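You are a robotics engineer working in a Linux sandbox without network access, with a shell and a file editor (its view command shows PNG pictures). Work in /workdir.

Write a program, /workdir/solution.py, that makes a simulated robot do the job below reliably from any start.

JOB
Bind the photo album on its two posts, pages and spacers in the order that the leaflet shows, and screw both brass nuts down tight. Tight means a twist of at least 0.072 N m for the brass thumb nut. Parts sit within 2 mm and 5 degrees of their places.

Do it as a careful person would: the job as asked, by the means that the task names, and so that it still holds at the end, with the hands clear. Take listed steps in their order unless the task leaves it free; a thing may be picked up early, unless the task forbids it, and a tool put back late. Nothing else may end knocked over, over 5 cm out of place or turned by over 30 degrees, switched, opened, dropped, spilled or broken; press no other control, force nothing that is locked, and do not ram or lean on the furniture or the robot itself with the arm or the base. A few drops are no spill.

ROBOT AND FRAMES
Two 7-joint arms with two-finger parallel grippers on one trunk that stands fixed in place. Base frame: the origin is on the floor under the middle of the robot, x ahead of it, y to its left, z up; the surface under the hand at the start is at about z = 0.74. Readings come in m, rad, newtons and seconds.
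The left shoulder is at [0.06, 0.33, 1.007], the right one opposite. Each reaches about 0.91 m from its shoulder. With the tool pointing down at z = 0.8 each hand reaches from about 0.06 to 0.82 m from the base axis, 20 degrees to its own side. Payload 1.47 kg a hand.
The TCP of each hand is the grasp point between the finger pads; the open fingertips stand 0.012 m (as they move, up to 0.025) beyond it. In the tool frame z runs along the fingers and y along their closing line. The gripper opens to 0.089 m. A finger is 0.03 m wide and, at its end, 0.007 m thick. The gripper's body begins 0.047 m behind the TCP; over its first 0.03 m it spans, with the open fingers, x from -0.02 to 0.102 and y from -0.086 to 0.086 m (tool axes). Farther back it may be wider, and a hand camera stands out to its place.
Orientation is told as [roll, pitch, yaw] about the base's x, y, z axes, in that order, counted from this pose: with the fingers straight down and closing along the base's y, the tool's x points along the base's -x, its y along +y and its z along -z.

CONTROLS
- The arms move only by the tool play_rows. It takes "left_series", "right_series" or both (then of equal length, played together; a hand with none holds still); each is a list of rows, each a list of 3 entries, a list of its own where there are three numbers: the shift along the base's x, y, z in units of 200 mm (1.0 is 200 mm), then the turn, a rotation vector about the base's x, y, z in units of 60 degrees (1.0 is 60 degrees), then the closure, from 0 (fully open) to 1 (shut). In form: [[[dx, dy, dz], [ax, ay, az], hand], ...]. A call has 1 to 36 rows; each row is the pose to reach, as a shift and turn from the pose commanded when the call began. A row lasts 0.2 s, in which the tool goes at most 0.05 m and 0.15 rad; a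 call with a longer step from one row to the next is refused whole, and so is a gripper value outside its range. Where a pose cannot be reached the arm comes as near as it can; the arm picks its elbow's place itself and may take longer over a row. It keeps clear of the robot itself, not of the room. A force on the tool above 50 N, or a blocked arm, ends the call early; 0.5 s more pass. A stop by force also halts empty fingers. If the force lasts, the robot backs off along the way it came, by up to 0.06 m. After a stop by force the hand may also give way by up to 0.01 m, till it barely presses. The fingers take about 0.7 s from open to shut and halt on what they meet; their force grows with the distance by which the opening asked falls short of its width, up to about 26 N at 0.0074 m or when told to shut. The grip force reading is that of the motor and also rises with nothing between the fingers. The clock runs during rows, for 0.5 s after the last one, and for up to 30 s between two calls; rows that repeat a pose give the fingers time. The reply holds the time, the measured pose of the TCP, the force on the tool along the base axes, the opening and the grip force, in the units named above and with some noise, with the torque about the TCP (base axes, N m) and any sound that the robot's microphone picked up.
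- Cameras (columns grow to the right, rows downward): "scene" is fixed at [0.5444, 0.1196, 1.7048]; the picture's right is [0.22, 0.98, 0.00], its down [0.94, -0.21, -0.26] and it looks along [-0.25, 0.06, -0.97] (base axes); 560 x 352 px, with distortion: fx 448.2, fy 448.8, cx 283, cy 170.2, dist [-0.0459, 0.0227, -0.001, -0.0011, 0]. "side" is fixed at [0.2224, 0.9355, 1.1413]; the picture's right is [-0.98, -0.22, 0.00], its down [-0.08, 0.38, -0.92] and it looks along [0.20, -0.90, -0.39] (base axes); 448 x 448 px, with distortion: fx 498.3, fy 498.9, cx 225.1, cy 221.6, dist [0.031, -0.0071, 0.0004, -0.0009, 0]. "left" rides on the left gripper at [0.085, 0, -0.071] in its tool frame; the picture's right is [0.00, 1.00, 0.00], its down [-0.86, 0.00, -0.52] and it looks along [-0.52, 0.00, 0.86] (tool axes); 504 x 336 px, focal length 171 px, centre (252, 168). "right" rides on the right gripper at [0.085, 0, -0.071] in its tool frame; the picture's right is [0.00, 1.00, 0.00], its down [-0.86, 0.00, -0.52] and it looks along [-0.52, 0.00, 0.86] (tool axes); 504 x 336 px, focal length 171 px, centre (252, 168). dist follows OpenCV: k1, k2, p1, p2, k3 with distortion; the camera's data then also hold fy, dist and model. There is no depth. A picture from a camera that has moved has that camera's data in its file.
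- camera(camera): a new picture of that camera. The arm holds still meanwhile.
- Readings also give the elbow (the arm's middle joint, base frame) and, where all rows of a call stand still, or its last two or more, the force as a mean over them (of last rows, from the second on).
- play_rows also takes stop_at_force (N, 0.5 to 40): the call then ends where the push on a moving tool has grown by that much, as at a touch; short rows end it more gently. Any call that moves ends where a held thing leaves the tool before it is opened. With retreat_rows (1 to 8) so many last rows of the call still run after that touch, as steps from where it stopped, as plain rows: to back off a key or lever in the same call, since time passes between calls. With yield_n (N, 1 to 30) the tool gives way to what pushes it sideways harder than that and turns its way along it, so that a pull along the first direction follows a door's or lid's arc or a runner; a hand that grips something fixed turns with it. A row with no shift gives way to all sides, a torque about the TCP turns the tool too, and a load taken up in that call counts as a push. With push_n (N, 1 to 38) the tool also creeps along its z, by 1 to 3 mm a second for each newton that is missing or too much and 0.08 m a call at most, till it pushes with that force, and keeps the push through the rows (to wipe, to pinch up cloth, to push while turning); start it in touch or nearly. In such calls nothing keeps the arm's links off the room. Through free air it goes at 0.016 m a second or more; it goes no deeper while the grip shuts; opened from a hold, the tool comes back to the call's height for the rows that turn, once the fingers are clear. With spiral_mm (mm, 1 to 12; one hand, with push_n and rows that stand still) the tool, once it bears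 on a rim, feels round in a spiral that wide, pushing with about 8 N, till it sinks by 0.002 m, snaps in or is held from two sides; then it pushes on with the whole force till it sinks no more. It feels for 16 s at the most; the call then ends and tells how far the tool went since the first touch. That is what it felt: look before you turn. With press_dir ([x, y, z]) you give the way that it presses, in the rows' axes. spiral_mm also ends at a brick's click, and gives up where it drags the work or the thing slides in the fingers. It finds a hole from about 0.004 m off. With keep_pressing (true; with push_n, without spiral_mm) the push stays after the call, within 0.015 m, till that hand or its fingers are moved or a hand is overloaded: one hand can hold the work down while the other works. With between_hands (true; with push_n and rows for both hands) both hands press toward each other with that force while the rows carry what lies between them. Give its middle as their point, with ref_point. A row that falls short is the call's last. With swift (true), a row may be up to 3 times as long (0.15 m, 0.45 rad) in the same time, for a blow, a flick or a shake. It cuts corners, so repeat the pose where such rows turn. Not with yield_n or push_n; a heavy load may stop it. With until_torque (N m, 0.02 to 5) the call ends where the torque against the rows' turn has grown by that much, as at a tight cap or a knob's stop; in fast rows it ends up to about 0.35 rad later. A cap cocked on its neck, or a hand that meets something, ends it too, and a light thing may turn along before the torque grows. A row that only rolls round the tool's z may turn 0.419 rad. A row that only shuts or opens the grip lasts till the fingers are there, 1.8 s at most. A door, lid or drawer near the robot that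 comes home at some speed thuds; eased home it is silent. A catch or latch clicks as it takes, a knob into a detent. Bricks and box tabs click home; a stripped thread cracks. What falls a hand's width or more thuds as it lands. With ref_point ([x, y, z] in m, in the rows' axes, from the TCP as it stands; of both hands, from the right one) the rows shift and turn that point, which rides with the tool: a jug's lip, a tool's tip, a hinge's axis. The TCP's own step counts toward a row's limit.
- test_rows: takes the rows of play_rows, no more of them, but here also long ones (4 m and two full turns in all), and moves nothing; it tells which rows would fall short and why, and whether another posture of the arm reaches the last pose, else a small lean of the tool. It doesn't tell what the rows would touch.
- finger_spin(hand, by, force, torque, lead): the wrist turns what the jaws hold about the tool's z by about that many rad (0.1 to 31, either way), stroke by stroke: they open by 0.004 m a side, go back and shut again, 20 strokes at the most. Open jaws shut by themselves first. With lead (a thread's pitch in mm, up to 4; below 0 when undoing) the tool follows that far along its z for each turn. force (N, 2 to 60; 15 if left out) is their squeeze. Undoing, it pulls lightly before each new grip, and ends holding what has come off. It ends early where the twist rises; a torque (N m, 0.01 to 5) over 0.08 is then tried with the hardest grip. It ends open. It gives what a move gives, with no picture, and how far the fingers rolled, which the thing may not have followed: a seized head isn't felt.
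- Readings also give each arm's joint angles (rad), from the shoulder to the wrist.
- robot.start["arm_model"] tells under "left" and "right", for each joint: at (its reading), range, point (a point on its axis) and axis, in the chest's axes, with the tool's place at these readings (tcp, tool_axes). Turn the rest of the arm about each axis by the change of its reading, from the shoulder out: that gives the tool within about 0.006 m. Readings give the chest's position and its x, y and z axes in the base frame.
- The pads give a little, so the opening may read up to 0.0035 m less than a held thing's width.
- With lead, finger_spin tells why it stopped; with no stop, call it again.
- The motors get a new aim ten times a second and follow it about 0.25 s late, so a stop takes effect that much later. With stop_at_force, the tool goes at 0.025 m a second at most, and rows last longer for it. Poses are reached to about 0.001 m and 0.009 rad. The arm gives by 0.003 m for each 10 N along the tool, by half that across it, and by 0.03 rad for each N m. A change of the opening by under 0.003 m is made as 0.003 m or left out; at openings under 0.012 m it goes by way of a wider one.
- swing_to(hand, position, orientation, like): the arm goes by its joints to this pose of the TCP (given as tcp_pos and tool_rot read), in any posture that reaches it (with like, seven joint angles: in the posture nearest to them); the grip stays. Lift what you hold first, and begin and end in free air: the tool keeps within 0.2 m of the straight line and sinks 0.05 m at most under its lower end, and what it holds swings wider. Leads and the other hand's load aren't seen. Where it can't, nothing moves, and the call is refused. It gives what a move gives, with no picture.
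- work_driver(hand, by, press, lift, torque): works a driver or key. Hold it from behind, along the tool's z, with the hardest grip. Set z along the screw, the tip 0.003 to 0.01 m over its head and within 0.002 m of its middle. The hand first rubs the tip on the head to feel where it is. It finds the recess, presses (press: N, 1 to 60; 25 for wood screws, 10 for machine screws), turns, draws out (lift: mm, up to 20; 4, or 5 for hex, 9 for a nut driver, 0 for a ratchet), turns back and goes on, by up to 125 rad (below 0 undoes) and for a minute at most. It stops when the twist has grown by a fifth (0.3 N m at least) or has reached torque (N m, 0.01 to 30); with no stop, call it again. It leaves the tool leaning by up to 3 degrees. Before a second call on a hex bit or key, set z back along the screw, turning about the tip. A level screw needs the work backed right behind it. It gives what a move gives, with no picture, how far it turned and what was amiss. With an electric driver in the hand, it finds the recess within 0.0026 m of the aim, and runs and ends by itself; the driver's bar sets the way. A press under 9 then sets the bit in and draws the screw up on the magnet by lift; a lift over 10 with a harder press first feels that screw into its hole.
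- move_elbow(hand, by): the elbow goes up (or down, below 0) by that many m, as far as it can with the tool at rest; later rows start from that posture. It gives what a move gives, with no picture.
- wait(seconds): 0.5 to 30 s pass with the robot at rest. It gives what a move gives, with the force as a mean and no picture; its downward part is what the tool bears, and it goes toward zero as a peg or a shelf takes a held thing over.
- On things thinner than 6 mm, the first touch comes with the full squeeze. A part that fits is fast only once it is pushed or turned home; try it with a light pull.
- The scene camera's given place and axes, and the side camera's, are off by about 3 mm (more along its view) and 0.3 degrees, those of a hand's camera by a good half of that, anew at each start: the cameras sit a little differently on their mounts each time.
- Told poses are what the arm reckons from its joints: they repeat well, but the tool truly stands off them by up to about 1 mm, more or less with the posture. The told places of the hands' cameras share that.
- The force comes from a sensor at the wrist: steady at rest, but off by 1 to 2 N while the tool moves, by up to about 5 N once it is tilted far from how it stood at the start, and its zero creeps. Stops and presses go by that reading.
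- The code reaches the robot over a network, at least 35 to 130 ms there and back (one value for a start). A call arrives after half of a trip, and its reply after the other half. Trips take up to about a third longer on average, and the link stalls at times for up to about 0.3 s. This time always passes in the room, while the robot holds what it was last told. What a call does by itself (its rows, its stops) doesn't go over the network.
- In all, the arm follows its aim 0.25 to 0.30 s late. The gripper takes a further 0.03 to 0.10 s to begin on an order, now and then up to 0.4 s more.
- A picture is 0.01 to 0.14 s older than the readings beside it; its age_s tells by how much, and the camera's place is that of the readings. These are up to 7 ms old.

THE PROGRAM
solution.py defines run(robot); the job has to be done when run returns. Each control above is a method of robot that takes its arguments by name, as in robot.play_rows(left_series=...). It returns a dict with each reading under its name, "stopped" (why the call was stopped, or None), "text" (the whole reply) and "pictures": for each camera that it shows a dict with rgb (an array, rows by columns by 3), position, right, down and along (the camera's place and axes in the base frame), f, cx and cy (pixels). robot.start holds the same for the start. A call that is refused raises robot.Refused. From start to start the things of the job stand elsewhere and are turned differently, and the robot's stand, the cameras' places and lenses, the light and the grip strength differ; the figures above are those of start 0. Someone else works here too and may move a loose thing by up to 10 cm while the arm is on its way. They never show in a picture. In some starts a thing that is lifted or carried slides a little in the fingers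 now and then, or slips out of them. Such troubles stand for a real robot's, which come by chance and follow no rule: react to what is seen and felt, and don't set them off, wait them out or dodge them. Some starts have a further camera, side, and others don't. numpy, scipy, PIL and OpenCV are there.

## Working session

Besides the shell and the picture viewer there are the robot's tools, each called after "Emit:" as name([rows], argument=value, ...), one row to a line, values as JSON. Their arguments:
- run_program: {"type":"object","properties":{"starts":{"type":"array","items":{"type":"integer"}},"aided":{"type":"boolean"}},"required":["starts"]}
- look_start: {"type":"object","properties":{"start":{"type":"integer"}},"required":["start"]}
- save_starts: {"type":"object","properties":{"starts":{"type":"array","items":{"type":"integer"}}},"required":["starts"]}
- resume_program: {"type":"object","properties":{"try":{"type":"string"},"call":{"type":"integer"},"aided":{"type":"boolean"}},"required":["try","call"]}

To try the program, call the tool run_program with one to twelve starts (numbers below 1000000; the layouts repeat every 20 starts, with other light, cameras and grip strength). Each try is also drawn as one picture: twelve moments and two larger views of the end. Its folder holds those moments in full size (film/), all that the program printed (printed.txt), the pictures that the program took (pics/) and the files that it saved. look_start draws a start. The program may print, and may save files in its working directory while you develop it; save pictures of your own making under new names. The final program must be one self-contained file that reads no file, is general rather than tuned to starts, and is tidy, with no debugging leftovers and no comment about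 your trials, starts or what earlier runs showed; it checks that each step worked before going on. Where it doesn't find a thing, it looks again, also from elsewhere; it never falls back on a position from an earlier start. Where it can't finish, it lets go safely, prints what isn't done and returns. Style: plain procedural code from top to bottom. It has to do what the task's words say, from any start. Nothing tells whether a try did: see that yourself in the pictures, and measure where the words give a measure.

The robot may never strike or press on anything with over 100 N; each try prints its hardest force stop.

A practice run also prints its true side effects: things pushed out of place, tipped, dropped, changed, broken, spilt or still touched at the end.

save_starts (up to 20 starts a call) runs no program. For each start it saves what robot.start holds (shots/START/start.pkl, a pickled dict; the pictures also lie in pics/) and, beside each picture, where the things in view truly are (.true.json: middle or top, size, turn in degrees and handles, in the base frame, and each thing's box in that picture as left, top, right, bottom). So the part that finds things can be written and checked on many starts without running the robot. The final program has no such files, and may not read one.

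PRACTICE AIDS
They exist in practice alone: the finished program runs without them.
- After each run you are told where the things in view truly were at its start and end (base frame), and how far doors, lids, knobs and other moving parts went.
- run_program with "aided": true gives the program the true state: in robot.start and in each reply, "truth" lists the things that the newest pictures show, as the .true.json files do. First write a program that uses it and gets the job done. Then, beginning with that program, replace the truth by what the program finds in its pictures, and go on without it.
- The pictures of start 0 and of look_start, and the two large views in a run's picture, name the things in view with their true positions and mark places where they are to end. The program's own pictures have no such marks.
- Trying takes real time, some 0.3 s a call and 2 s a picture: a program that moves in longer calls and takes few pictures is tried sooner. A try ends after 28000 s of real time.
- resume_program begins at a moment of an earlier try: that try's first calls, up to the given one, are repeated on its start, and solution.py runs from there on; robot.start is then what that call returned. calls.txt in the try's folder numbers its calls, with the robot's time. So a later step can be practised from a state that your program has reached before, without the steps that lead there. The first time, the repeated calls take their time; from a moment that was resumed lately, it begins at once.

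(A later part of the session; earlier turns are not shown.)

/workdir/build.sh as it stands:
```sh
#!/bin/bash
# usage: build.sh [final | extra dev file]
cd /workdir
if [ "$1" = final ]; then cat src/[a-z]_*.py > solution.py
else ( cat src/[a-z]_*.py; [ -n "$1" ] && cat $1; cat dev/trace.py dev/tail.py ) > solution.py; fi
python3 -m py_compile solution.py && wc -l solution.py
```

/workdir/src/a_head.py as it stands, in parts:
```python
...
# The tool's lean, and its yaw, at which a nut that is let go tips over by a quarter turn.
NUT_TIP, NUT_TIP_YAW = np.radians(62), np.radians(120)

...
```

```bash
cd /workdir; cat src/e_stack.py src/f_nutsee.py
```

```text
# ---------------------------------------------------------------- stacking

def binding_place():
    """Where to bind the album: aslant, with its tail beside the pages' board, which keeps it from turning with the nuts."""
    board = state["boards"][0]
    for slant in np.radians([20, 25, 30, 35, 40]):
        corner = rotation(-slant * UP) @ [-107, 30, 0]
        place = place_of(board, np.array([15 - BOARD_HALF[0], -BOARD_HALF[1] - 4, 0]) - corner)
        if reach("right", place) < 0.68:
            break
    return flat([*place[:2], TABLE], yaw_of(board) - slant)


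def move_album(hand):
    """Take the album by its two posts to the binding place: the bare back is carried, a filled one is slid."""
    edges = [side * (POST_Y + (NUT_RADIUS if side in state["capped"] else POST_RADIUS)) for side in (1, -1)]
    width, middle = edges[0] - edges[1], frame([0, np.mean(edges) * MM, 0])
    z = TABLE + (max(stack_height(state["stack"]) + 1.5, 15) + finger_length(width)) * MM
    grasp(hand, over(state["album"] @ middle, 0, z), width + 0.5, 12)
    lift = 0.002 if state["stack"] else 0.026
    carry(hand, over(state["place"] @ middle, 0, z + min(lift, 0.006)), z + lift)
    lower(hand, z - 0.002, 1.5)
    let_go(hand)
    state["album"] = state["place"]


def top_of(parts):
    """The uppermost of the album's parts, and its pose on the album."""
    part = (["back"] + parts)[-1]
    return part, state["album"] @ frame([0, 0, (stack_height(parts) - PLATE[kind_of(part)]["thick"]) * MM])


def look_at_album(hand):
    pics = []
    for x in (-10, -55):
        travel(hand, over(state["album"], x, TRAVEL + 0.005))
        pics.append(look(hand))
    return pics


def measure_album(hand):
    """Measure the album again, after it may have shifted a little. Tells whether it is there."""
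    pics = look_at_album(hand)
    part, pose = top_of(state["stack"])
    pose, _ = fit(pics, pose, lambda eye: plate_edges(part, eye), (4, 4, 0, 0, 0, 6), (12, 8, 5, 3), colour_of(part))
    album, share = fit_album(pics, pose)
    if share > 0.55:
        state["album"] = album
    return share > 0.55


def find_album(hand):
    """Look for the album around its last place, by the uppermost part that is longer than a spacer."""
    part, pose = top_of(state["stack"][:-1] if state["stack"][-1:] == ["spacer"] else state["stack"])
    found = centre_on(hand, part, pose)
    if found:
        state["album"] = flat([*found[1][:2, 3], TABLE], yaw_of(found[1]))
    return bool(found) and measure_album(hand)


def is_in_place():
    """Whether the album lies near enough to the binding place for the board to stop its tail."""
    offset = np.linalg.inv(state["place"]) @ state["album"]
    slack = 2.5 if state["stack"] else 1
    return np.linalg.norm(offset[:2, 3]) < 0.012 * slack and abs(yaw_of(offset)) < 0.12 * slack


def refind_album(hand=None):
    """Make sure where the album lies. Returns the hand that is over it."""
    if "album" in state:
        hand = hand or nearer_hand(state["album"][:3, 3])
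        if measure_album(hand) or find_album(hand):
            return hand
        if state["stack"]:
            raise Failed("the album was not found again")
    hand, state["album"] = locate("back")
    return hand


def place_album():
    """See to it that the album lies at the binding place."""
    for _ in range(5):
        hand = refind_album()
        if is_in_place():
            return
        try:
            move_album(hand)
        except Failed as trouble:
            print("The album: %s." % trouble)
            state["album"] = flat([*measured(hand)[:2, 3], TABLE], yaw_of(measured(hand)) + PI)
            put_down(hand)
    raise Failed("the album could not be put in place")


def put_down(hand):
    """Lower whatever a hand holds onto what lies below it, and take the hand away."""
    if is_holding(hand):
        lower(hand, TABLE + finger_length(opening(hand)) * MM, 2.5)
    let_go(hand)


def floor_under(position):
    """The height of what bears a loose thing that lies at a position."""
    for count in range(len(state["stack"]), -1, -1):
        parts = state["stack"][:count]
        top = TABLE + stack_height(parts) * MM
        tail, head = PLATE[kind_of(top_of(parts)[0])]["x"]
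        if covers(state["album"], (tail - 15, head), 30, position) and position[2] > top - 4 * MM:
            return top
    return BOARD if position[2] > BOARD - 2.5 * MM else TABLE


def pick_part(hand, part, pose):
    """Take a flat part by its edges. Returns its pose in the tool's frame."""
    grip = PLATE[kind_of(part)]["grip"]
    underside = place_of(pose, (grip, 0, 0))
    floor = floor_under(underside)
    tips = max(underside[2] - 3.5 * MM, floor + 0.6 * MM)
    grasp(hand, over(pose, grip, tips + finger_length(56) * MM), 56, floor=tips < floor + 2 * MM)
    hold, _ = fit_held(look(hand), part, np.linalg.inv(measured(hand)) @ pose, 0.5)
    return hold


def sight_posts(pic):
    album, share = fit_album([pic], state["album"])
    if share < 0.5:
        raise Failed("the album is not where it was")
    state["album"] = album


def thread_on(hand, part, hold):
    """Carry a held part to the album, lower its holes over the posts and let it go.

    A hole can catch on a post's tip, or on the shoulder below its thread; it is then tried a little to the side.
    """
    plate = PLATE[kind_of(part)]
    seat, height, centre = stack_height(state["stack"]), POST_TOP, np.zeros(2)

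    def holding_at(x, y, z):
        return state["album"] @ frame(np.array([x, y, z + plate["under"]]) * MM) @ np.linalg.inv(hold)

    for attempt, probe in enumerate(np.array(PROBES * 2)):
        on_tips = height > POST_TOP - 4
        if on_tips and attempt % 3 == 0:
            view = holding_at(-40, 0, POST_TOP + 9)
            carry(hand, view, view[2, 3])
            pic = look(hand)
            hold, _ = fit_held(pic, part, hold, 0.5 + min(attempt, 6) / 3)
            sight_posts(hide(pic, pic["tool"] @ hold, plate["x"], plate["half"], (-plate["under"], plate["thick"])))
        centre = probe if on_tips else centre
        aim = centre if on_tips else 0.7 * centre + 0.6 * probe
        move(hand, holding_at(*aim, POST_TOP + 4 if on_tips else height + 2.5), step=12)
        lower(hand, holding_at(0, 0, seat + 3)[2, 3], 1.3)
        height = (measured(hand)[2, 3] - holding_at(0, 0, 0)[2, 3]) / MM
        note("probe", part, aim, ((np.linalg.inv(state["album"]) @ measured(hand) @ hold)[:2, 3] / MM).round(1), round(height, 1), "ok" if height < min(seat + 6.5, POST_SHOULDER - 3) else "tip" if height > POST_TOP - 4 else "shoulder")
        if height < min(seat + 6.5, POST_SHOULDER - 3):
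            let_go(hand)
            return
        rise(hand, holding_at(0, 0, height + (5 if height > POST_TOP - 4 else 2.5))[2, 3], step=3)
    raise Failed("the holes did not go over the posts")


def colour_share(pics, pose, part):
    """How much of a part's colour the pictures show between the holes of a pose."""
    points = place_of(pose, [[(x, y, 3) for x in range(-7, 8, 2)] for y in range(-10, 11, 2)])
    return np.mean([sample(likeness(pic, colour_of(part)), project(pic, points)).mean() for pic in pics])


def find_on_posts(hand, part):
    """A part's pose on the posts, down on the stack or caught above it; None if it is not there."""
    pics = look_at_album(hand)
    _, seat = top_of(state["stack"] + [part])
    tail = PLATE[kind_of(part)]["x"][0]
    lifts = np.array([POST_SHOULDER, POST_TOP]) - stack_height(state["stack"])
    starts = [seat] + [seat @ frame(lift * MM * UP, rotation([roll, lift / tail * (part != "spacer"), 0]))
                       for lift in lifts for roll in (0, 0.12, -0.12)]
    fits = [fit(pics, start, lambda eye: plate_edges(part, eye), (1.5, 1.5, 3, 3, 2, 3), (5, 3, 2), colour_of(part))
            for start in starts]
    pose, share = max(fits, key=lambda result: result[1] + 0.1 * (result is fits[0]))
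    note('seated', part, _show(np.linalg.inv(seat) @ pose), share, colour_share(pics, pose, part), [t['foot_top_z'] for T, t in true_poses(part) if apart(T[:3, 3], seat[:3, 3]) < 0.01], seat[2, 3])
    shown = colour_share(pics, pose, part) > max(colour_share(pics, pose, top_of(state["stack"])[0]), 0.2)
    return pose if shown and share > 0.35 and apart(pose[:3, 3], seat[:3, 3]) < 8 * MM else None


def is_seated(part, pose):
    """Whether a part at a pose lies down on the stack, with the posts through its holes."""
    offset = np.linalg.inv(top_of(state["stack"] + [part])[1]) @ pose
    return (np.linalg.norm(offset[:2, 3]) < 3.5 * MM and abs(yaw_of(offset)) < 0.08
            and offset[2, 3] < 0.55 * (POST_SHOULDER - stack_height(state["stack"])) * MM)


def return_part(hand, part, taken):
    """After a failed step, put a part that is still held back where it was taken, or note where it fell."""
    if is_holding(hand):
        carry(hand, at_height(taken, taken[2, 3] + 0.008), TRAVEL - 0.01)
    at = measured(hand)
    state["lost"][part] = flat([*place_of(at, (-PLATE[kind_of(part)]["grip"], 0, 0))[:2], BOARD], yaw_of(at) + PI)
    put_down(hand)


def add_part(part):
    """Thread a part on the posts. One that stays caught on them is taken again from there."""
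    pose = None
    for _ in range(6):
        if pose is None:
            hand, pose = locate(part)
        taken = None
        try:
            hold = pick_part(hand, part, pose)
            taken = state["aim"][hand]
            state["taken"].append(pose)
            thread_on(hand, part, hold)
        except Failed as trouble:
            print("The %s: %s." % (part, trouble))
            return_part(hand, part, state["aim"][hand] if taken is None else taken)
        pose = find_on_posts(hand, part)
        if pose is None or not is_seated(part, pose):
            refind_album(hand)
            pose = find_on_posts(hand, part)
        if pose is not None and is_seated(part, pose):
            state["lost"].pop(part, None)
            state["stack"].append(part)
            return
    raise Failed("it could not be threaded on the posts")


# ---------------------------------------------------------------- looking for the nuts

def nut_spots(pic, centre=(0.48, 0.1), half=(0.3, 0.56)):
    """Places, each with its score, where a picture shows a lone patch of brass of a loose nut's size."""
    patches = [("brass", -5, 5, -5, 5, 1.0)] + [patch for near, far in ((-24, -17), (17, 24)) for patch in (
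        ("brass", near, far, -17, 17, -0.5), ("brass", -17, 17, near, far, -0.5))]
    points = grid(centre, half, BOARD + 2 * MM, 1.5 * MM)
    score, _ = match(hide(pic, state["album"], (-9, 9), 27, (28, 50)), patches, points, [0])
    score = cv2.GaussianBlur(score, (0, 0), 1.5)
    found = []
    while len(found) < 5 and score.max() > 0.35:
        best = np.unravel_index(score.argmax(), score.shape)
        found.append((float(score[best]), points[best]))
        score[np.linalg.norm(points - points[best], axis=2) < 0.014] = 0
    return found


def is_lying(nut):
    return abs(nut[2, 2]) < 0.7


def turned_over(nut):
    return nut @ np.diag([1.0, -1.0, -1.0, 1.0])


def lying_nut(position, heading):
    """The pose of a nut on its side, with its closed end towards a heading."""
    return frame(position, rotation(heading * UP) @ rotation([0, PI / 2, 0]))


def nut_view(position, yaw):
    """The tool's pose from which its camera looks down at a nut aslant, with the pads' line across the view."""
    return tool([*(position[:2] + 0.005 * np.array([np.cos(yaw), np.sin(yaw)])), max(position[2] - 0.007, BOARD) + 0.06], yaw)


def hole_depth(pic, nut):
    """How dark the middle of a nut's -z end is against its rim: over 0.3 for a hole, near 0 for a closed end."""
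    rings = [arc((0, 0, -NUT_HEIGHT / 2), radius, np.arange(16) * PI / 8)[:, :3] for radius in (1.2, 4.6)]
    middle, rim = sample(pic["hsv"][..., 2], project(pic, place_of(nut, rings)))
    return 1 - middle.mean() / max(np.percentile(rim, 35), 0.01)


def fit_nut(pics, spot):
    """The best standing and the best lying pose, either way round, of a nut near a spot in the first picture.

    Only those with which the pictures agree are returned, the better one first.
    """
    eye, fits = pics[0]["position"], {False: [], True: []}
    on_board = any(covers(board, (12 - BOARD_HALF[0], BOARD_HALF[0] - 12), BOARD_HALF[1] - 12, spot) for board in state["boards"])
    for floor in (TABLE, BOARD, RIBS, TABLE + stack_height(state["stack"]) * MM)[on_board:]:
        centre = eye + (spot - eye) * (floor + NUT_MIDDLE * MM - eye[2]) / (spot[2] - eye[2])
        for start in [frame(centre), turned_over(frame(centre))] + [lying_nut(centre, k * PI / 3) for k in range(6)]:
            spread = (0, 3, 3, 20, 0, 0) if is_lying(start) else (3, 3, 0, 0, 0, 0)
            pose, _ = fit(pics, start, nut_edges, spread, (5, 3), "brass")
            pose, share = fit(pics, pose, lambda eye: nut_edges(eye, True), spread, (2.5, 2, 1.5))
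            fits[is_lying(start)].append((share - 0.03 * is_lying(start), pose))
    best = sorted((max(group, key=lambda result: result[0]) for group in fits.values()), key=lambda result: -result[0])
    note("fits", [(round(share, 2), _show(pose)) for share, pose in best])
    return [pose for share, pose in best if share > max(0.45, best[0][0] - 0.15)]


def open_end_down(hand, nut, pics):
    """A nut's pose with -z at the end that has the hole; None if a lying one shows a hole at neither end."""
    if not is_lying(nut):
        upright = frame(nut[:3, 3])
        return turned_over(upright) if max(hole_depth(pic, turned_over(upright)) for pic in pics) > 0.2 else upright
    ends = []
    for pose in (nut, turned_over(nut)):
        views = [nut_view(nut[:3, 3], np.arctan2(pose[1, 2], pose[0, 2]) + aside) for aside in (0, 0.3, -0.3)]
        move(hand, next(view for view in views if abs(wrist_angle(hand, view)) < 2.9))
        ends.append((hole_depth(look(hand), pose), pose))
    depth, pose = max(ends, key=lambda end: end[0])
    return pose if depth > 0.12 else None


def examine_nut(hand, spot):
    """Look from several sides at a loose nut near a spot. Returns its pose and the pictures, or None."""
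    for _ in range(4):
        travel(hand, nut_view(spot, PI))
        pics = [look(hand)]
        hits = nut_spots(pics[0], spot, (0.13, 0.13))
        if not hits:
            return None
        rough, spot = spot, max(hits, key=lambda hit: hit[0] - 3 * apart(hit[1], spot))[1]
        if apart(spot, rough) > 0.015:
            continue
        for yaw in (PI - 1.3, PI + 1.3):
            move(hand, nut_view(spot, yaw))
            pics.append(look(hand))
        for pose in fit_nut(pics, spot):
            nut = open_end_down(hand, pose, pics)
            if nut is not None:
                return nut, pics
    return None


def loose_nuts():
    """The places at which the survey's pictures show loose nuts, the likeliest first."""
    far = max(board[0, 3] for board in state["boards"]) + 0.16
    hits = [hit for pic in state["survey"] for hit in nut_spots(pic) if hit[1][0] < far]
    return [spot for score, spot in merged(hits, 0.016) if score > 0.5]


def locate_nut():
    """Find a loose nut exactly. Returns the hand that is over it, its pose and the close pictures of it."""
    for shift in (None, 0.0, -0.08, 0.05):
        if shift is not None:
            survey(shift)
            state["nuts"] = loose_nuts()
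        while state["nuts"]:
            spot = state["nuts"].pop(0)
            hand = "right" if 0.2 < reach("right", spot) < 0.69 else "left"
            found = examine_nut(hand, spot)
            if found:
                nut, pics = found
                state["nuts"] = [nut[:3, 3]] + [other for other in state["nuts"] if apart(other, nut[:3, 3]) > 0.015]
                return hand, nut, pics
    raise Failed("no loose nut was found")
```

```bash
cd /workdir; cat src/g_nuts.py src/h_run.py; cat dev/trace.py dev/tail.py; cat dev/sum.sh
```

```text
# ---------------------------------------------------------------- picking up the nuts

def clutter(pics, goal, floor):
    """The share of the fingertips' footprint at a tool pose in which something rises above the floor."""
    tips = [[(x, side * y, 0) for x in range(-16, 17, 2)] for y in range(10, 23, 3) for side in (1, -1)]
    points = place_of(at_height(goal, floor + 8 * MM), tips)
    blocked = np.min([sample(pic["hsv"][..., 1], project(pic, points)) for pic in pics], 0) > 0.33
    if floor < BOARD - 4 * MM:
        for board in state["boards"]:
            blocked |= covers(board, (-BOARD_HALF[0], BOARD_HALF[0]), BOARD_HALF[1], points)
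    return blocked.mean() + 3 * covers(state["album"], (-120, 20), 37, points).mean() * (floor < RIBS + 4 * MM)


def nut_grips(nut):
    """Ways to take a nut: its cost, the tool's yaw, the nut's place along the tool's x (mm) and its width (mm).

    A nut that is to be tipped is held at the fingers' edge, which then goes down first; a lying one with its
    hole to that side. The costlier ways only serve to get it out of a tight place.
    """
    yaws = PI + np.arange(-12, 12) * PI / 12
    if is_lying(nut):
        yaw = np.arctan2(nut[1, 2], nut[0, 2]) + PI
        return ([(0, yaw + aside, -9, 14.5) for aside in (0, 0.12, -0.12)]
                + [(0.05, yaw + turn * PI / 2, x, NUT_HEIGHT) for turn in (1, -1) for x in (0, 8, -8)]
                + [(0.05, yaw + turn, x, 14.5) for turn in (0, PI) for x in (0, 8, -8)])
    best = 0 if nut[2, 2] > 0 else -8
    return [(0.05 * (x != best) + 0.004 * abs(yaw - PI), yaw, x, 14.5) for yaw in yaws for x in (0, 8, -8)]


def pick_nut(hand, nut, pics):
    """Take a nut where the fingers have room. Returns its pose in the tool's frame."""
    floor = nut[2, 3] - NUT_MIDDLE * MM
    ways = []
    for cost, yaw, x, width in nut_grips(nut):
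        goal = tool([*nut[:2, 3], floor + (finger_length(width) + 2.5) * MM], yaw) @ frame([-x * MM, 0, 0])
        ways.append((cost + clutter(pics, goal, floor) + 9 * (abs(wrist_angle(hand, goal)) > 2.95), goal, width))
    _, goal, width = min(ways, key=lambda way: way[0])
    grasp(hand, goal, width, 9, spare=8)
    state["nuts"].pop(0)
    return np.linalg.inv(measured(hand)) @ nut


def set_nut_down(hand, tilt):
    """Put the held nut on a free part of the cover's board, with the tool leaning by tilt so that it tips over."""
    spots = [place_of(state["boards"][1], (-85, y, 0)) for y in (20, -20, 60, -60)]
    goals = [tool([*spot[:2], BOARD + 0.028], NUT_TIP_YAW if tilt else PI, tilt) for spot in spots]
    goal = max(goals, key=lambda goal: min(margin(hand, goal), 0.2)
               + 10 * min([apart(goal[:3, 3], other) for other in state["nuts"]] + [0.07]))
    upright = tool(goal[:3, 3] + 0.02 * UP, yaw_of(goal))
    carry(hand, upright, TRAVEL - 0.01)
    move(hand, at_height(goal, upright[2, 3]))
    if not lower(hand, goal[2, 3] - 0.008, 1.5, 2):
        raise Failed("the nut did not touch the board")
    move(hand, at_height(goal, measured(hand)[2, 3] + 1.5 * MM))
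    set_gap(hand, opening(hand) + 4)
    set_gap(hand, 32)
    state["nuts"].insert(0, place_of(measured(hand), (-8 * bool(tilt), 0, 19)))
    withdraw(hand)


def withdraw(hand):
    """Take an empty hand up, and set it upright."""
    rise(hand, step=10)
    swing(hand, tool([*state["aim"][hand][:2, 3], SWING], PI))


def release_nut(hand):
    """After a failed step, put a nut that is still held on the board, or note where it fell."""
    if is_holding(hand):
        set_nut_down(hand, 0)
    else:
        state["nuts"].insert(0, np.array([*measured(hand)[:2, 3], BOARD]))
        let_go(hand)
        withdraw(hand)


def fetch_nut():
    """Take a loose nut into the right hand, upright and well centred. Returns its pose in the tool's frame."""
    for _ in range(9):
        hand, nut, pics = locate_nut()
        try:
            hold = pick_nut(hand, nut, pics)
            x, _, z = hold[:3, 3] / MM
            if hand == "right" and hold[2, 2] < -0.9 and abs(x) < 3 and z < finger_length(14.5) - 1:
                return hold
            can_tip = hand == "right" and x < -5 and (hold[2, 2] > 0.9 or hold[0, 2] > 0.9)
            set_nut_down(hand, NUT_TIP * can_tip)
        except Failed as trouble:
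            print("A nut: %s." % trouble)
            release_nut(hand)
    raise Failed("a nut could not be taken upright")


# ---------------------------------------------------------------- screwing

def fit_held_nut(pic, hold):
    """An upright nut's pose in the tool's frame, where only its place along the pads is in doubt."""
    whole = dict(pic, free=np.ones_like(pic["free"]))
    pose, share = fit([whole], pic["tool"] @ hold, nut_edges, (3, 0, 0, 0, 0, 0), (6, 4, 2.5), "brass")
    seen = np.linalg.inv(pic["tool"]) @ pose
    note("heldnut", _show(hold), _show(seen), share)
    return seen if abs(seen[0, 3] - hold[0, 3]) > 1.3 * MM else hold


def put_on_post(hold, side):
    """Carry the held nut to a post and lower it till its thread rests on the post's.

    It is first touched down on the cover, which tells how far it stands out of the fingers.
    """
    def holding_at(x, y, z):
        axes = over(state["album"], 0)[:3, :3]
        return frame(place_of(state["album"], (x, y, z + NUT_HEIGHT / 2)) - axes @ hold[:3, 3], axes)

    cover = stack_height(ORDER)
    hold = frame([hold[0, 3], 0, hold[2, 3]], np.diag([1.0, -1.0, -1.0]))
    for attempt, (x, y) in enumerate(PROBES):
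        if attempt % 6 == 0:
            view = holding_at(-32, 0, POST_TOP + 9)
            carry("right", holding_at(-32, 0, cover + 8), view[2, 3])
            if not lower("right", holding_at(0, 0, cover - 5)[2, 3], 1.2):
                raise Failed("the album is not where it was")
            hold[2, 3] += measured("right")[2, 3] - holding_at(0, 0, cover)[2, 3]
        if attempt % 3 == 0:
            view = holding_at(-32, 0, POST_TOP + 9)
            carry("right", view, view[2, 3])
            pic = look("right")
            hold = fit_held_nut(pic, hold)
            sight_posts(pic)
            state["album"], _ = fit([pic], state["album"], lambda eye: post_edges(eye, cover + 1, side),
                                    (0.3, 1.5, 0, 0, 0, 0), (2.5, 1.5, 1.5))
        above = holding_at(x, side * POST_Y + y, POST_TOP + 4)
        move("right", above, step=12)
        lower("right", above[2, 3] - 0.011, 1.2)
        depth = (above[2, 3] - measured("right")[2, 3]) / MM - 4
        note("probe nut", (x, y), round(depth, 1))
        if 2 < depth < 5.5:
            return
        rise("right", above[2, 3], step=3)
    raise Failed("the nut did not go over the post")


def spin(by, torque, force, z):
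    """Turn the nut between the right fingers, then bring the open hand upright, to height z and to mid-wrist.

    Returns how far the fingers rolled, and whether the twist was reached.
    """
    reply = command("finger_spin", hand="right", by=by, force=force, lead=THREAD_PITCH, torque=torque)
    state["aim"]["right"], state["gap"]["right"] = measured("right"), 24
    if opening("right") < 2 * NUT_RADIUS - 4:
        raise Failed("the fingers lost the nut")
    position = np.array([*measured("right")[:2, 3], z])
    move("right", tool(position, bearing("right", position) - PI))
    return abs(reply.get("fingers rolled", 0)), "torque asked" in (reply["stopped"] or "")


def screwing_height():
    """The tool's height at which the fingertips hold a nut that is screwed down, just clear of the cover."""
    return TABLE + (stack_height(ORDER) + 2.5 + finger_length(14.5)) * MM


def run_down():
    """Turn the nut that rests on a post till it comes home, or till it should have."""
    turned = 0
    for _ in range(10):
        rest = max(THREAD_TURN - turned - 5, 0) / (2 * PI) * THREAD_PITCH * MM
        rolled, home = spin(5, 0.085, 15 if turned < 25 else 60, screwing_height() + rest)
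        turned += rolled
        if home:
            break
    note("run_down", turned, home)
    let_go("right")


def is_capped(side):
    """Whether a nut sits on a post, right down on the cover."""
    state["capped"].append(side)
    if measure_album("right"):
        seat = state["album"] @ frame(nut_seat(side) * MM)
        nut, share = fit(look_at_album("right"), seat, lambda eye: nut_edges(eye, True), (1, 1, 3, 0, 0, 0), (4, 2.5, 1.5))
        note("capped", _show(np.linalg.inv(seat) @ nut), share)
        if share > 0.5 and np.linalg.norm(nut[:3, 3] - seat[:3, 3]) < 2.5 * MM:
            return True
    state["capped"].remove(side)
    return False


def add_nut(side):
    for _ in range(4):
        hold = fetch_nut()
        try:
            put_on_post(hold, side)
            run_down()
        except Failed as trouble:
            print("A nut: %s." % trouble)
            release_nut("right")
        if is_capped(side):
            return
        place_album()
    raise Failed("it could not be screwed on")


def tighten(side):
    """Take a nut anew, squarely, and twist it with the hardest grip till the wrist feels well over the twist asked.

    The first twists tried may be more than the pads can pass on; they then slip with the nut as tight as they get it.
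    """
    for _ in range(3):
        refind_album("right")
        goal = over(state["album"] @ frame(nut_seat(side) * MM), 0, screwing_height())
        travel("right", at_height(goal, TRAVEL))
        grasp("right", goal, 14.5, 9)
        tight = any(spin(1.2, torque, 60, goal[2, 3])[1] for torque in (0.125, 0.11, 0.1, 0.09, 0.085, 0.085))
        let_go("right")
        if tight:
            return
    raise Failed("it did not come tight")


# ---------------------------------------------------------------- the job

def start_up(robot):
    start = robot.start
    state.clear()
    state.update(robot=robot, now=start, model=start["arm_model"], gap={hand: FULL_GAP for hand in HANDS},
                 mount={}, balance={}, stack=[], capped=[], lost={}, taken=[], nuts=[])
    state["aim"] = {hand: measured(hand) for hand in HANDS}
    for hand in HANDS:
        calibrate(hand, prepare(hand, start))


def set_out():
    state["boards"] = find_boards()
    state["place"] = binding_place()
    place_album()


def clear_hands():
    for hand in HANDS:
        try:
            if is_holding(hand) or state["aim"][hand][2, 3] < TRAVEL - 0.02:
                put_down(hand)
            park(hand)
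        except Failed as trouble:
            print("The %s hand could not be taken clear: %s." % (hand, trouble))


def run(robot):
    start_up(robot)
    steps = [("lay out the album's back", set_out, ())]
    steps += [("thread on the " + part + " page" * (part in PAGES), add_part, (part,)) for part in ORDER]
    steps += [("screw on the %s nut" % name, add_nut, (side,)) for name, side in (("first", 1), ("second", -1))]
    steps += [("tighten the %s nut" % name, tighten, (side,)) for name, side in (("first", 1), ("second", -1))]
    try:
        while steps:
            steps[0][1](*steps[0][2])
            steps.pop(0)
        print("The album is bound and both nuts are tight.")
    except Failed as trouble:
        print("Could not %s: %s." % (steps[0][0], trouble))
        print("Not done: " + "; ".join(step[0] for step in steps) + ".")
    clear_hands()
TRACE=['locate','is_seated','find_on_posts','thread_on','centre_on','fit_album','calibrate','grasp','fit_held','find_part','fit_nut','find_board','examine_nut','pick_nut','loose_nuts','hole_depth','binding_place','put_on_post','measure_album','find_album','spin']


# ======== development recorder ========
import pickle, traceback, time
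np.set_printoptions(precision=2, suppress=True, linewidth=200)
_NAME={'blue':'lake page','red':'poppies page','orange':'sunset page','green':'daisies page','spacer':'spacer strip','cover':'album cover','back':'album back'}
_PICS=[]; _LOG=[]; _print=print
def note(*a):
    _LOG.append('# '+' '.join(str(x) for x in a))
def print(*a):
    note('PRINT',*a); _print(*a)
def _brief(r,h):
    return f"p{(np.array(r[h+'_tcp_pos'])*1e3).round(1).tolist()} r{r[h+'_tool_rot']} F{r[h+'_ft_force']} T{r[h+'_wrist_torque']} w{r[h+'_width']*1e3:.1f} g{r[h+'_grasp_force']} j3={r[h+'_joint angles'][2]:.2f} j7={r[h+'_joint angles'][6]:.2f}"
class _Proxy:
    def __init__(s,robot): s._r=robot; s.start=robot.start; s.Refused=robot.Refused; s.n=0
    def __getattr__(s,name):
        def call(**k):
            import sys
            f=sys._getframe(1); chain=[]
            while f and len(chain)<6:
                if f.f_code.co_name not in ('command','play','run','<listcomp>','<genexpr>','wrapped'): chain.append(f.f_code.co_name)
                if f.f_code.co_name=='run': break
                f=f.f_back
            tag='<'.join(chain)
            s.n+=1
            try: r=getattr(s._r,name)(**k)
            except Exception as e:
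                _LOG.append(f'{s.n} {name} {tag} REFUSED {e}'); raise
            r0=r; r={**state['now'],**r}
            if name=='camera' and not _PICS: _LOG.append(str(list(r0))+r0['text'][:600])
            h=k.get('hand') or ('left' if 'left_series' in k else 'right' if 'right_series' in k else None)
            opts={a:b for a,b in k.items() if not a.endswith('_series') and a not in ('hand','like','position','orientation')}
            line=f"{s.n} t{r['clock']:.1f} {name} {tag} {opts or ''}"
            if h: line+=f" {h[0].upper()} "+_brief(r,h)
            if name=='play_rows' and not r['stopped']:
                g=state['aim'][h][:3,3]+np.array(k[h+'_series'][-1][0])*0.2; line+=f" E{((np.array(r[h+'_tcp_pos'])-g)*1e3).round(1).tolist()}"
            if name=='camera':
                line+=f" PIC{len(_PICS)}"
                _PICS.append(dict(tag=f"{s.n} {tag}",cam=k['camera'],pic=r['pictures'][k['camera']],state={a:b for a,b in r.items() if a!='pictures'},
                    mount=dict(state.get('mount',{})),balance=dict(state.get('balance',{})),album=state.get('album'),stack=list(state.get('stack',[]))))
            if r['stopped']: line+=' STOP:'+r['stopped'][:160]
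            _LOG.append(line)
            if name!='camera':
                for l in r['text'].split('\n'):
                    if l.strip() and not l.startswith(('left_','right_','chest','clock','stops so','left joints','right joints')) and not (r['stopped'] and r['stopped'][:30] in l): _LOG.append('      > '+l[:400])
            return r0
        return call
def true_poses(part):
    tr=state['now'].get('truth') or []
    out=[]
    for t in tr:
        if t['name']==_NAME.get(part,'brass thumb nut'):
            off={'page':52,'spacer':0,'cover':47,'back':47}.get(kind_of(part),0)
            T=flat(t['centre'],np.radians(t['yaw']+90)); out.append((flat(place_of(T,(off,0,0)),yaw_of(T)),t))
    return out
def _show(p): return f"{(p[:3,3]*1e3).round(1).tolist()} yaw {np.degrees(yaw_of(p)):.1f} lean {np.degrees(lean_of(p)):.1f}"
def _fmt(x):
    if isinstance(x,np.ndarray) and x.shape==(4,4): return _show(x)
    if isinstance(x,(tuple,list)): return '('+', '.join(_fmt(y) for y in x)+')'
    if isinstance(x,dict): return 'pic' if 'rgb' in x else '{'+', '.join(f'{a}: {_fmt(b)}' for a,b in x.items())+'}'
    if isinstance(x,(float,np.floating)): return f'{x:.4g}'
    if isinstance(x,np.ndarray): return str(x.round(4).tolist()) if x.size<10 else 'array'
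    return str(x)[:40]
def _trace(name):
    fn=globals().get(name)
    if not fn: return
    def wrapped(*a,**k):
        try: r=fn(*a,**k)
        except Failed as e:
            note(name,[x for x in a if isinstance(x,str)],'FAILED',e); raise
        parts=[x for x in a if isinstance(x,str) and x in _NAME] or (['nut'] if 'nut' in name else ['back'] if 'album' in name else [])
        p=r[0] if isinstance(r,tuple) and len(r) else r
        extra=''
        if parts and isinstance(p,np.ndarray) and p.shape==(4,4) and true_poses(parts[0]):
            T,t=min(true_poses(parts[0]),key=lambda q: apart(q[0][:3,3],p[:3,3]))
            extra=f" | true {_show(T)} tilt {t['tilt']}"
        note(name,[x for x in a if isinstance(x,str)],'->',_fmt(r)+extra)
        return r
    globals()[name]=wrapped
for _n in TRACE: _trace(_n)
_run=run
def run(robot):
    t0=time.process_time()
    try: _run(_Proxy(robot))
    except Exception:
        _LOG.append(traceback.format_exc()); _print(traceback.format_exc()[-1200:])
    _print('clock %.0f cpu %.0f pics %d'%(state['now']['clock'],time.process_time()-t0,len(_PICS)))
    open('log.txt','w').write('\n'.join(_LOG)+'\n')
    pickle.dump(_PICS,open('pics.pkl','wb'))
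#!/bin/bash
# brief of runs: sum.sh 025
for d in /workdir/runs/$1_start*; do
 echo "== $(basename $d) $(tail -n1 $d/printed.txt)"
 grep -E "PRINT|leant|Traceback|Error|REFUSED|thud|crack" $d/log.txt | cut -c1-${2:-170} | uniq | head -${3:-12}
 echo "   probes: $(grep '# probe' $d/log.txt | awk '{ if ($3=="nut") printf "n%s ", $NF; else printf "%s", substr($NF,1,1)=="o" ? "o " : substr($NF,1,1) }')"
 echo "   spins: $(grep '# spin' $d/log.txt | sed -E 's/.*\(([0-9.e-]+), (.).*/\1\2/' | tr '\n' ' ')"
done
```

```bash
cd /workdir; sed -i 's/np.radians(62), np.radians(120)/np.radians(72), np.radians(120)/' src/a_head.py; grep -n NUT_TIP src/*; ./build.sh
```

```text
src/a_head.py:38:NUT_TIP, NUT_TIP_YAW = np.radians(72), np.radians(120)
src/g_nuts.py:46:    goals = [tool([*spot[:2], BOARD + 0.028], NUT_TIP_YAW if tilt else PI, tilt) for spot in spots]
src/g_nuts.py:87:            set_nut_down(hand, NUT_TIP * can_tip)
1537 solution.py
```

Emit:
run_program(starts=[9,0,1,3,5,6], aided=true)

```text
start 9: the program ran to its end; ended at 1124 s after 488 calls; force stops 0; side effects: none; picture: runs/031_start9/film.png
truly, at the start (base frame, m): album back middle [0.48, 0.055, 0.76], turned 80.0 degrees; lake page middle [0.503, 0.23, 0.759], turned -90.0 degrees; spacer strip middle [0.53, -0.075, 0.757], turned -90.0 degrees; poppies page middle [0.367, 0.34, 0.759], turned -90.0 degrees; spacer strip middle [0.475, -0.075, 0.757], turned -90.0 degrees; sunset page middle [0.503, 0.34, 0.759], turned -90.0 degrees; spacer strip middle [0.42, -0.075, 0.757], turned -90.0 degrees; daisies page middle [0.367, 0.23, 0.759], turned -90.0 degrees; album cover middle [0.485, -0.19, 0.756], turned -90.0 degrees; brass thumb nut middle [0.328, -0.095, 0.754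], turned 142.0 degrees; brass thumb nut middle [0.379, -0.282, 0.746], turned -167.0 degrees; cardboard base middle [0.447, -0.348, 0.745], turned 93.0 degrees; album cover board middle [0.44, -0.135, 0.748], turned -90.0 degrees; album page board middle [0.44, 0.285, 0.748], turned -90.0 degrees; photo album leaflet middle [0.72, 0.016, 0.873], turned -89.0 degrees
truly, at the end (base frame, m): album back middle [0.361, 0.103, 0.76], turned -121.0 degrees; lake page middle [0.357, 0.105, 0.749], turned -120.0 degrees; spacer strip middle [0.402, 0.08, 0.755], turned -121.0 degrees; poppies page middle [0.357, 0.106, 0.754], turned -121.0 degrees; spacer strip middle [0.402, 0.079, 0.75], turned -120.0 degrees; sunset page middle [0.357, 0.105, 0.76], turned -120.0 degrees; spacer strip middle [0.402, 0.08, 0.761], turned -120.0 degrees; daisies page middle [0.358, 0.107, 0.765], turned -121.0 degrees; album cover middle [0.362, 0.104, 0.768], turned -121.0 degrees; brass thumb nut middle [0.411, 0.095, 0.778], turned 96.0 degrees; brass thumb nut middle [0.393, 0.064, 0.778], turned -29.0 degrees; cardboard base middle [0.447, -0.348, 0.745], turned 93.0 degrees; album cover board middle [0.44, -0.135, 0.748], turned -90.0 degrees; album page board middle [0.44, 0.285, 0.748], turned -90.0 degrees
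The album: the fingers missed what they were to take.
A nut: stopped in row 5 (right hand): the held thing left the tool; the commanded pose is now the measured one.
The album is bound and both nuts are tight.
clock 1123 cpu 19 pics 100

start 0: the program ran to its end; ended at 940 s after 433 calls; force stops 0; side effects: none; picture: runs/031_start0/film.png
truly, at the start (base frame, m): album back middle [0.398, 0.178, 0.76], turned 65.0 degrees; lake page middle [0.453, 0.33, 0.759], turned -90.0 degrees; spacer strip middle [0.48, 0.025, 0.757], turned -90.0 degrees; poppies page middle [0.317, 0.44, 0.759], turned -90.0 degrees; spacer strip middle [0.425, 0.025, 0.757], turned -90.0 degrees; sunset page middle [0.453, 0.44, 0.759], turned -90.0 degrees; spacer strip middle [0.37, 0.025, 0.757], turned -90.0 degrees; daisies page middle [0.317, 0.33, 0.759], turned -90.0 degrees; album cover middle [0.435, -0.09, 0.756], turned -90.0 degrees; brass thumb nut middle [0.304, -0.053, 0.754], turned -146.0 degrees; brass thumb nut middle [0.484, 0.099, 0.746], turned -150.0 degrees; album cover board middle [0.39, -0.035, 0.748], turned -90.0 degrees; cardboard base middle [0.411, -0.249, 0.745], turned 81.0 degrees; album page board middle [0.39, 0.385, 0.748], turned -90.0 degrees; photo album leaflet middle [0.675, 0.189, 0.873], turned -97.0 degrees
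truly, at the end (base frame, m): album back middle [0.305, 0.203, 0.76], turned -115.0 degrees; lake page middle [0.3, 0.204, 0.749], turned -115.0 degrees; spacer strip middle [0.347, 0.183, 0.75], turned -115.0 degrees; poppies page middle [0.3, 0.205, 0.754], turned -114.0 degrees; spacer strip middle [0.348, 0.184, 0.755], turned -114.0 degrees; sunset page middle [0.3, 0.205, 0.76], turned -114.0 degrees; spacer strip middle [0.347, 0.183, 0.761], turned -114.0 degrees; daisies page middle [0.3, 0.205, 0.765], turned -115.0 degrees; album cover middle [0.305, 0.203, 0.768], turned -115.0 degrees; brass thumb nut middle [0.355, 0.2, 0.778], turned 163.0 degrees; brass thumb nut middle [0.34, 0.167, 0.778], turned -114.0 degrees; cardboard base middle [0.411, -0.249, 0.745], turned 81.0 degrees; album page board middle [0.39, 0.385, 0.748], turned -90.0 degrees; album cover board middle [0.39, -0.035, 0.748], turned -90.0 degrees; photo album leaflet middle [0.675, 0.189, 0.873], turned -97.0 degrees
The album is bound and both nuts are tight.
clock 940 cpu 17 pics 84

start 1: the program ran to its end; ended at 874 s after 374 calls; force stops 0; side effects: none; picture: runs/031_start1/film.png
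truly, at the start (base frame, m): album back middle [0.465, 0.07, 0.76], turned 167.0 degrees; lake page middle [0.503, 0.23, 0.759], turned -90.0 degrees; spacer strip middle [0.535, -0.077, 0.757], turned -90.0 degrees; poppies page middle [0.367, 0.34, 0.759], turned -90.0 degrees; spacer strip middle [0.48, -0.077, 0.757], turned -90.0 degrees; sunset page middle [0.503, 0.34, 0.759], turned -90.0 degrees; spacer strip middle [0.425, -0.077, 0.757], turned -90.0 degrees; daisies page middle [0.367, 0.23, 0.759], turned -90.0 degrees; album cover middle [0.491, -0.192, 0.756], turned -90.0 degrees; brass thumb nut middle [0.337, -0.159, 0.754], turned 176.0 degrees; brass thumb nut middle [0.372, -0.239, 0.754], turned 34.0 degrees; cardboard base middle [0.426, -0.345, 0.745], turned 91.0 degrees; album page board middle [0.44, 0.285, 0.748], turned -90.0 degrees; album cover board middle [0.446, -0.137, 0.748], turned -90.0 degrees; photo album leaflet middle [0.744, 0.009, 0.873], turned -99.0 degrees
truly, at the end (base frame, m): album back middle [0.361, 0.103, 0.76], turned -114.0 degrees; lake page middle [0.356, 0.105, 0.749], turned -114.0 degrees; spacer strip middle [0.404, 0.084, 0.761], turned -114.0 degrees; poppies page middle [0.357, 0.105, 0.754], turned -114.0 degrees; spacer strip middle [0.404, 0.084, 0.755], turned -114.0 degrees; sunset page middle [0.356, 0.105, 0.76], turned -114.0 degrees; spacer strip middle [0.405, 0.084, 0.75], turned -114.0 degrees; daisies page middle [0.357, 0.105, 0.765], turned -114.0 degrees; album cover middle [0.361, 0.103, 0.768], turned -114.0 degrees; brass thumb nut middle [0.412, 0.1, 0.778], turned 120.0 degrees; brass thumb nut middle [0.397, 0.067, 0.778], turned -21.0 degrees; cardboard base middle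 [0.426, -0.345, 0.745], turned 91.0 degrees; album cover board middle [0.446, -0.137, 0.748], turned -90.0 degrees; album page board middle [0.44, 0.285, 0.748], turned -90.0 degrees
The album is bound and both nuts are tight.
clock 874 cpu 16 pics 79

start 3: the program ran to its end; ended at 1063 s after 535 calls; force stops 0; side effects: none; picture: runs/031_start3/film.png
truly, at the start (base frame, m): album back middle [0.415, 0.168, 0.76], turned -61.0 degrees; lake page middle [0.453, 0.33, 0.759], turned -90.0 degrees; spacer strip middle [0.494, 0.028, 0.757], turned -88.0 degrees; poppies page middle [0.317, 0.44, 0.759], turned -90.0 degrees; spacer strip middle [0.439, 0.025, 0.757], turned -88.0 degrees; sunset page middle [0.453, 0.44, 0.759], turned -90.0 degrees; spacer strip middle [0.384, 0.023, 0.757], turned -88.0 degrees; daisies page middle [0.317, 0.33, 0.759], turned -90.0 degrees; album cover middle [0.454, -0.089, 0.756], turned -88.0 degrees; brass thumb nut middle [0.299, -0.132, 0.754], turned -87.0 degrees; brass thumb nut middle [0.346, -0.123, 0.754], turned 176.0 degrees; photo album leaflet middle [0.713, 0.217, 0.873], turned -87.0 degrees; cardboard base middle [0.39, -0.239, 0.745], turned 90.0 degrees; album page board middle [0.39, 0.385, 0.748], turned -90.0 degrees; album cover board middle [0.407, -0.036, 0.748], turned -88.0 degrees
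truly, at the end (base frame, m): album back middle [0.291, 0.2, 0.76], turned -123.0 degrees; lake page middle [0.287, 0.203, 0.749], turned -123.0 degrees; spacer strip middle [0.331, 0.175, 0.761], turned -122.0 degrees; poppies page middle [0.287, 0.203, 0.754], turned -124.0 degrees; spacer strip middle [0.331, 0.175, 0.755], turned -124.0 degrees; sunset page middle [0.287, 0.202, 0.76], turned -122.0 degrees; spacer strip middle [0.331, 0.175, 0.75], turned -124.0 degrees; daisies page middle [0.288, 0.203, 0.765], turned -123.0 degrees; album cover middle [0.292, 0.2, 0.768], turned -123.0 degrees; brass thumb nut middle [0.34, 0.189, 0.778], turned -149.0 degrees; brass thumb nut middle [0.321, 0.159, 0.778], turned 143.0 degrees; cardboard base middle [0.39, -0.239, 0.745], turned 90.0 degrees; album page board middle [0.39, 0.385, 0.748], turned -90.0 degrees; album cover board middle [0.407, -0.036, 0.748], turned -88.0 degrees; photo album leaflet middle [0.713, 0.217, 0.873], turned -87.0 degrees
The orange: stopped in row 5 (left hand): the held thing left the tool; the commanded pose is now the measured one.
The green: the album is not where it was.
A nut: the nut did not go over the post.
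The album is bound and both nuts are tight.
clock 1063 cpu 22 pics 120

start 5: the program ran to its end; ended at 857 s after 371 calls; force stops 0; side effects: none; picture: runs/031_start5/film.png
truly, at the start (base frame, m): album back middle [0.45, 0.171, 0.76], turned 42.0 degrees; lake page middle [0.503, 0.33, 0.759], turned -90.0 degrees; spacer strip middle [0.535, 0.023, 0.757], turned -89.0 degrees; poppies page middle [0.367, 0.44, 0.759], turned -90.0 degrees; spacer strip middle [0.48, 0.022, 0.757], turned -89.0 degrees; sunset page middle [0.503, 0.44, 0.759], turned -90.0 degrees; spacer strip middle [0.425, 0.021, 0.757], turned -89.0 degrees; daisies page middle [0.367, 0.33, 0.759], turned -90.0 degrees; album cover middle [0.491, -0.093, 0.756], turned -89.0 degrees; brass thumb nut middle [0.314, 0.024, 0.754], turned -80.0 degrees; brass thumb nut middle [0.361, -0.16, 0.754], turned -138.0 degrees; cardboard base middle [0.488, -0.25, 0.745], turned 89.0 degrees; album page board middle [0.44, 0.385, 0.748], turned -90.0 degrees; album cover board middle [0.446, -0.039, 0.748], turned -89.0 degrees; photo album leaflet middle [0.757, 0.08, 0.873], turned -105.0 degrees
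truly, at the end (base frame, m): album back middle [0.363, 0.206, 0.76], turned -111.0 degrees; lake page middle [0.357, 0.208, 0.749], turned -111.0 degrees; spacer strip middle [0.406, 0.189, 0.75], turned -111.0 degrees; poppies page middle [0.358, 0.208, 0.754], turned -111.0 degrees; spacer strip middle [0.406, 0.189, 0.755], turned -111.0 degrees; sunset page middle [0.358, 0.208, 0.76], turned -110.0 degrees; spacer strip middle [0.406, 0.189, 0.761], turned -110.0 degrees; daisies page middle [0.358, 0.208, 0.765], turned -112.0 degrees; album cover middle [0.363, 0.206, 0.768], turned -111.0 degrees; brass thumb nut middle [0.4, 0.172, 0.778], turned -169.0 degrees; brass thumb nut middle [0.413, 0.206, 0.778], turned 167.0 degrees; cardboard base middle [0.488, -0.25, 0.745], turned 89.0 degrees; album page board middle [0.44, 0.385, 0.748], turned -90.0 degrees; album cover board middle [0.446, -0.039, 0.748], turned -89.0 degrees
The album is bound and both nuts are tight.
clock 857 cpu 17 pics 80

start 6: the program ran to its end; ended at 835 s after 363 calls; force stops 0; side effects: none; picture: runs/031_start6/film.png
truly, at the start (base frame, m): album back middle [0.383, 0.179, 0.76], turned -123.0 degrees; lake page middle [0.453, 0.33, 0.759], turned -90.0 degrees; spacer strip middle [0.48, 0.025, 0.757], turned -90.0 degrees; poppies page middle [0.317, 0.44, 0.759], turned -90.0 degrees; spacer strip middle [0.425, 0.025, 0.757], turned -90.0 degrees; sunset page middle [0.453, 0.44, 0.759], turned -90.0 degrees; spacer strip middle [0.37, 0.025, 0.757], turned -90.0 degrees; daisies page middle [0.317, 0.33, 0.759], turned -90.0 degrees; album cover middle [0.435, -0.09, 0.756], turned -90.0 degrees; brass thumb nut middle [0.339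, 0.012, 0.754], turned 92.0 degrees; brass thumb nut middle [0.308, -0.039, 0.754], turned -5.0 degrees; album cover board middle [0.39, -0.035, 0.748], turned -90.0 degrees; cardboard base middle [0.451, -0.241, 0.745], turned 87.0 degrees; album page board middle [0.39, 0.385, 0.748], turned -90.0 degrees; photo album leaflet middle [0.712, 0.139, 0.873], turned -81.0 degrees
truly, at the end (base frame, m): album back middle [0.308, 0.204, 0.76], turned -119.0 degrees; lake page middle [0.304, 0.206, 0.749], turned -119.0 degrees; spacer strip middle [0.349, 0.181, 0.755], turned -119.0 degrees; poppies page middle [0.304, 0.206, 0.754], turned -119.0 degrees; spacer strip middle [0.349, 0.181, 0.75], turned -119.0 degrees; sunset page middle [0.304, 0.206, 0.76], turned -119.0 degrees; spacer strip middle [0.349, 0.181, 0.761], turned -119.0 degrees; daisies page middle [0.304, 0.206, 0.765], turned -120.0 degrees; album cover middle [0.308, 0.204, 0.768], turned -119.0 degrees; brass thumb nut middle [0.34, 0.165, 0.778], turned 39.0 degrees; brass thumb nut middle [0.358, 0.196, 0.778], turned -59.0 degrees; cardboard base middle [0.451, -0.241, 0.745], turned 87.0 degrees; album page board middle [0.39, 0.385, 0.748], turned -90.0 degrees; album cover board middle [0.39, -0.035, 0.748], turned -90.0 degrees
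The album is bound and both nuts are tight.
clock 834 cpu 17 pics 78
```

```bash
cd /workdir; dev/sum.sh 031; ls runs/031_start3
```

```text
== 031_start0 clock 940 cpu 17 pics 84
# PRINT The album is bound and both nuts are tight.
   probes: o sso o tso o o ttto ttttsssso n1.5 n1.5 n2.2 n4.4 
   spins: 4.992F 4.992F 4.992F 4.992F 4.992F 4.992F 4.992F 2.513T 4.992F 4.992F 4.992F 4.992F 4.992F 4.992F 4.992F 2.758T 0.593T 0.192T 
== 031_start1 clock 874 cpu 16 pics 79
# PRINT The album is bound and both nuts are tight.
   probes: o o o o o o ssso so n4.1 n4.3 
   spins: 4.992F 4.992F 4.992F 4.992F 4.992F 4.992F 4.992F 2.531T 4.992F 4.992F 4.992F 4.992F 4.992F 4.992F 4.992F 2.653T 1.204F 0.017T 0.471T 
== 031_start3 clock 1063 cpu 22 pics 120
# PRINT The orange: stopped in row 5 (left hand): the held thing left the tool; the commanded pose is now the measured one.
# PRINT The green: the album is not where it was.
# PRINT A nut: the nut did not go over the post.
# PRINT The album is bound and both nuts are tight.
   probes: o so o ssso o o to o n3.9 n-4.1 n-4.0 n-4.2 n-4.1 n-3.8 n-3.9 n-3.8 n-3.8 n-3.6 n-3.7 n-3.9 n-3.8 n4.1 
   spins: 4.992F 4.992F 4.992F 4.992F 4.992F 4.992F 4.992F 3.299T 4.992F 4.992F 4.992F 4.992F 4.992F 4.992F 4.992F 3.595T 1.204F 0.017T 0.873T 
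== 031_start5 clock 857 cpu 17 pics 80
# PRINT The album is bound and both nuts are tight.
   probes: so o o ssso o o to o n2.5 n4.3 
   spins: 4.992F 4.992F 4.992F 4.992F 4.992F 4.992F 4.992F 2.339T 4.992F 4.992F 4.992F 4.992F 4.992F 4.992F 4.992F 3.299T 0.192T 0.803T 
== 031_start6 clock 834 cpu 17 pics 78
# PRINT The album is bound and both nuts are tight.
   probes: to o sso o o so so o n3.9 n4.5 
   spins: 4.992F 4.992F 4.992F 4.992F 4.992F 4.992F 4.992F 2.583T 4.992F 4.992F 4.992F 4.992F 4.992F 4.992F 4.992F 2.67T 1.204F 0.017T 0.803T 
== 031_start9 clock 1123 cpu 19 pics 100
# PRINT The album: the fingers missed what they were to take.
# PRINT A nut: stopped in row 5 (right hand): the held thing left the tool; the commanded pose is now the measured one.
# PRINT The album is bound and both nuts are tight.
   probes: o o so so o o so o n4.2 n4.3 
   spins: 4.992F 4.992F 4.992F 4.992F 4.992F 4.992F 4.992F 2.513T 4.992F 4.992F 4.992F 4.992F 4.992F 4.992F 4.992F 2.635T 1.204F 0.768T 1.204F 0.279T 
calls.txt
film
film.png
log.txt
pics
pics.pkl
printed.txt
solution.py
```

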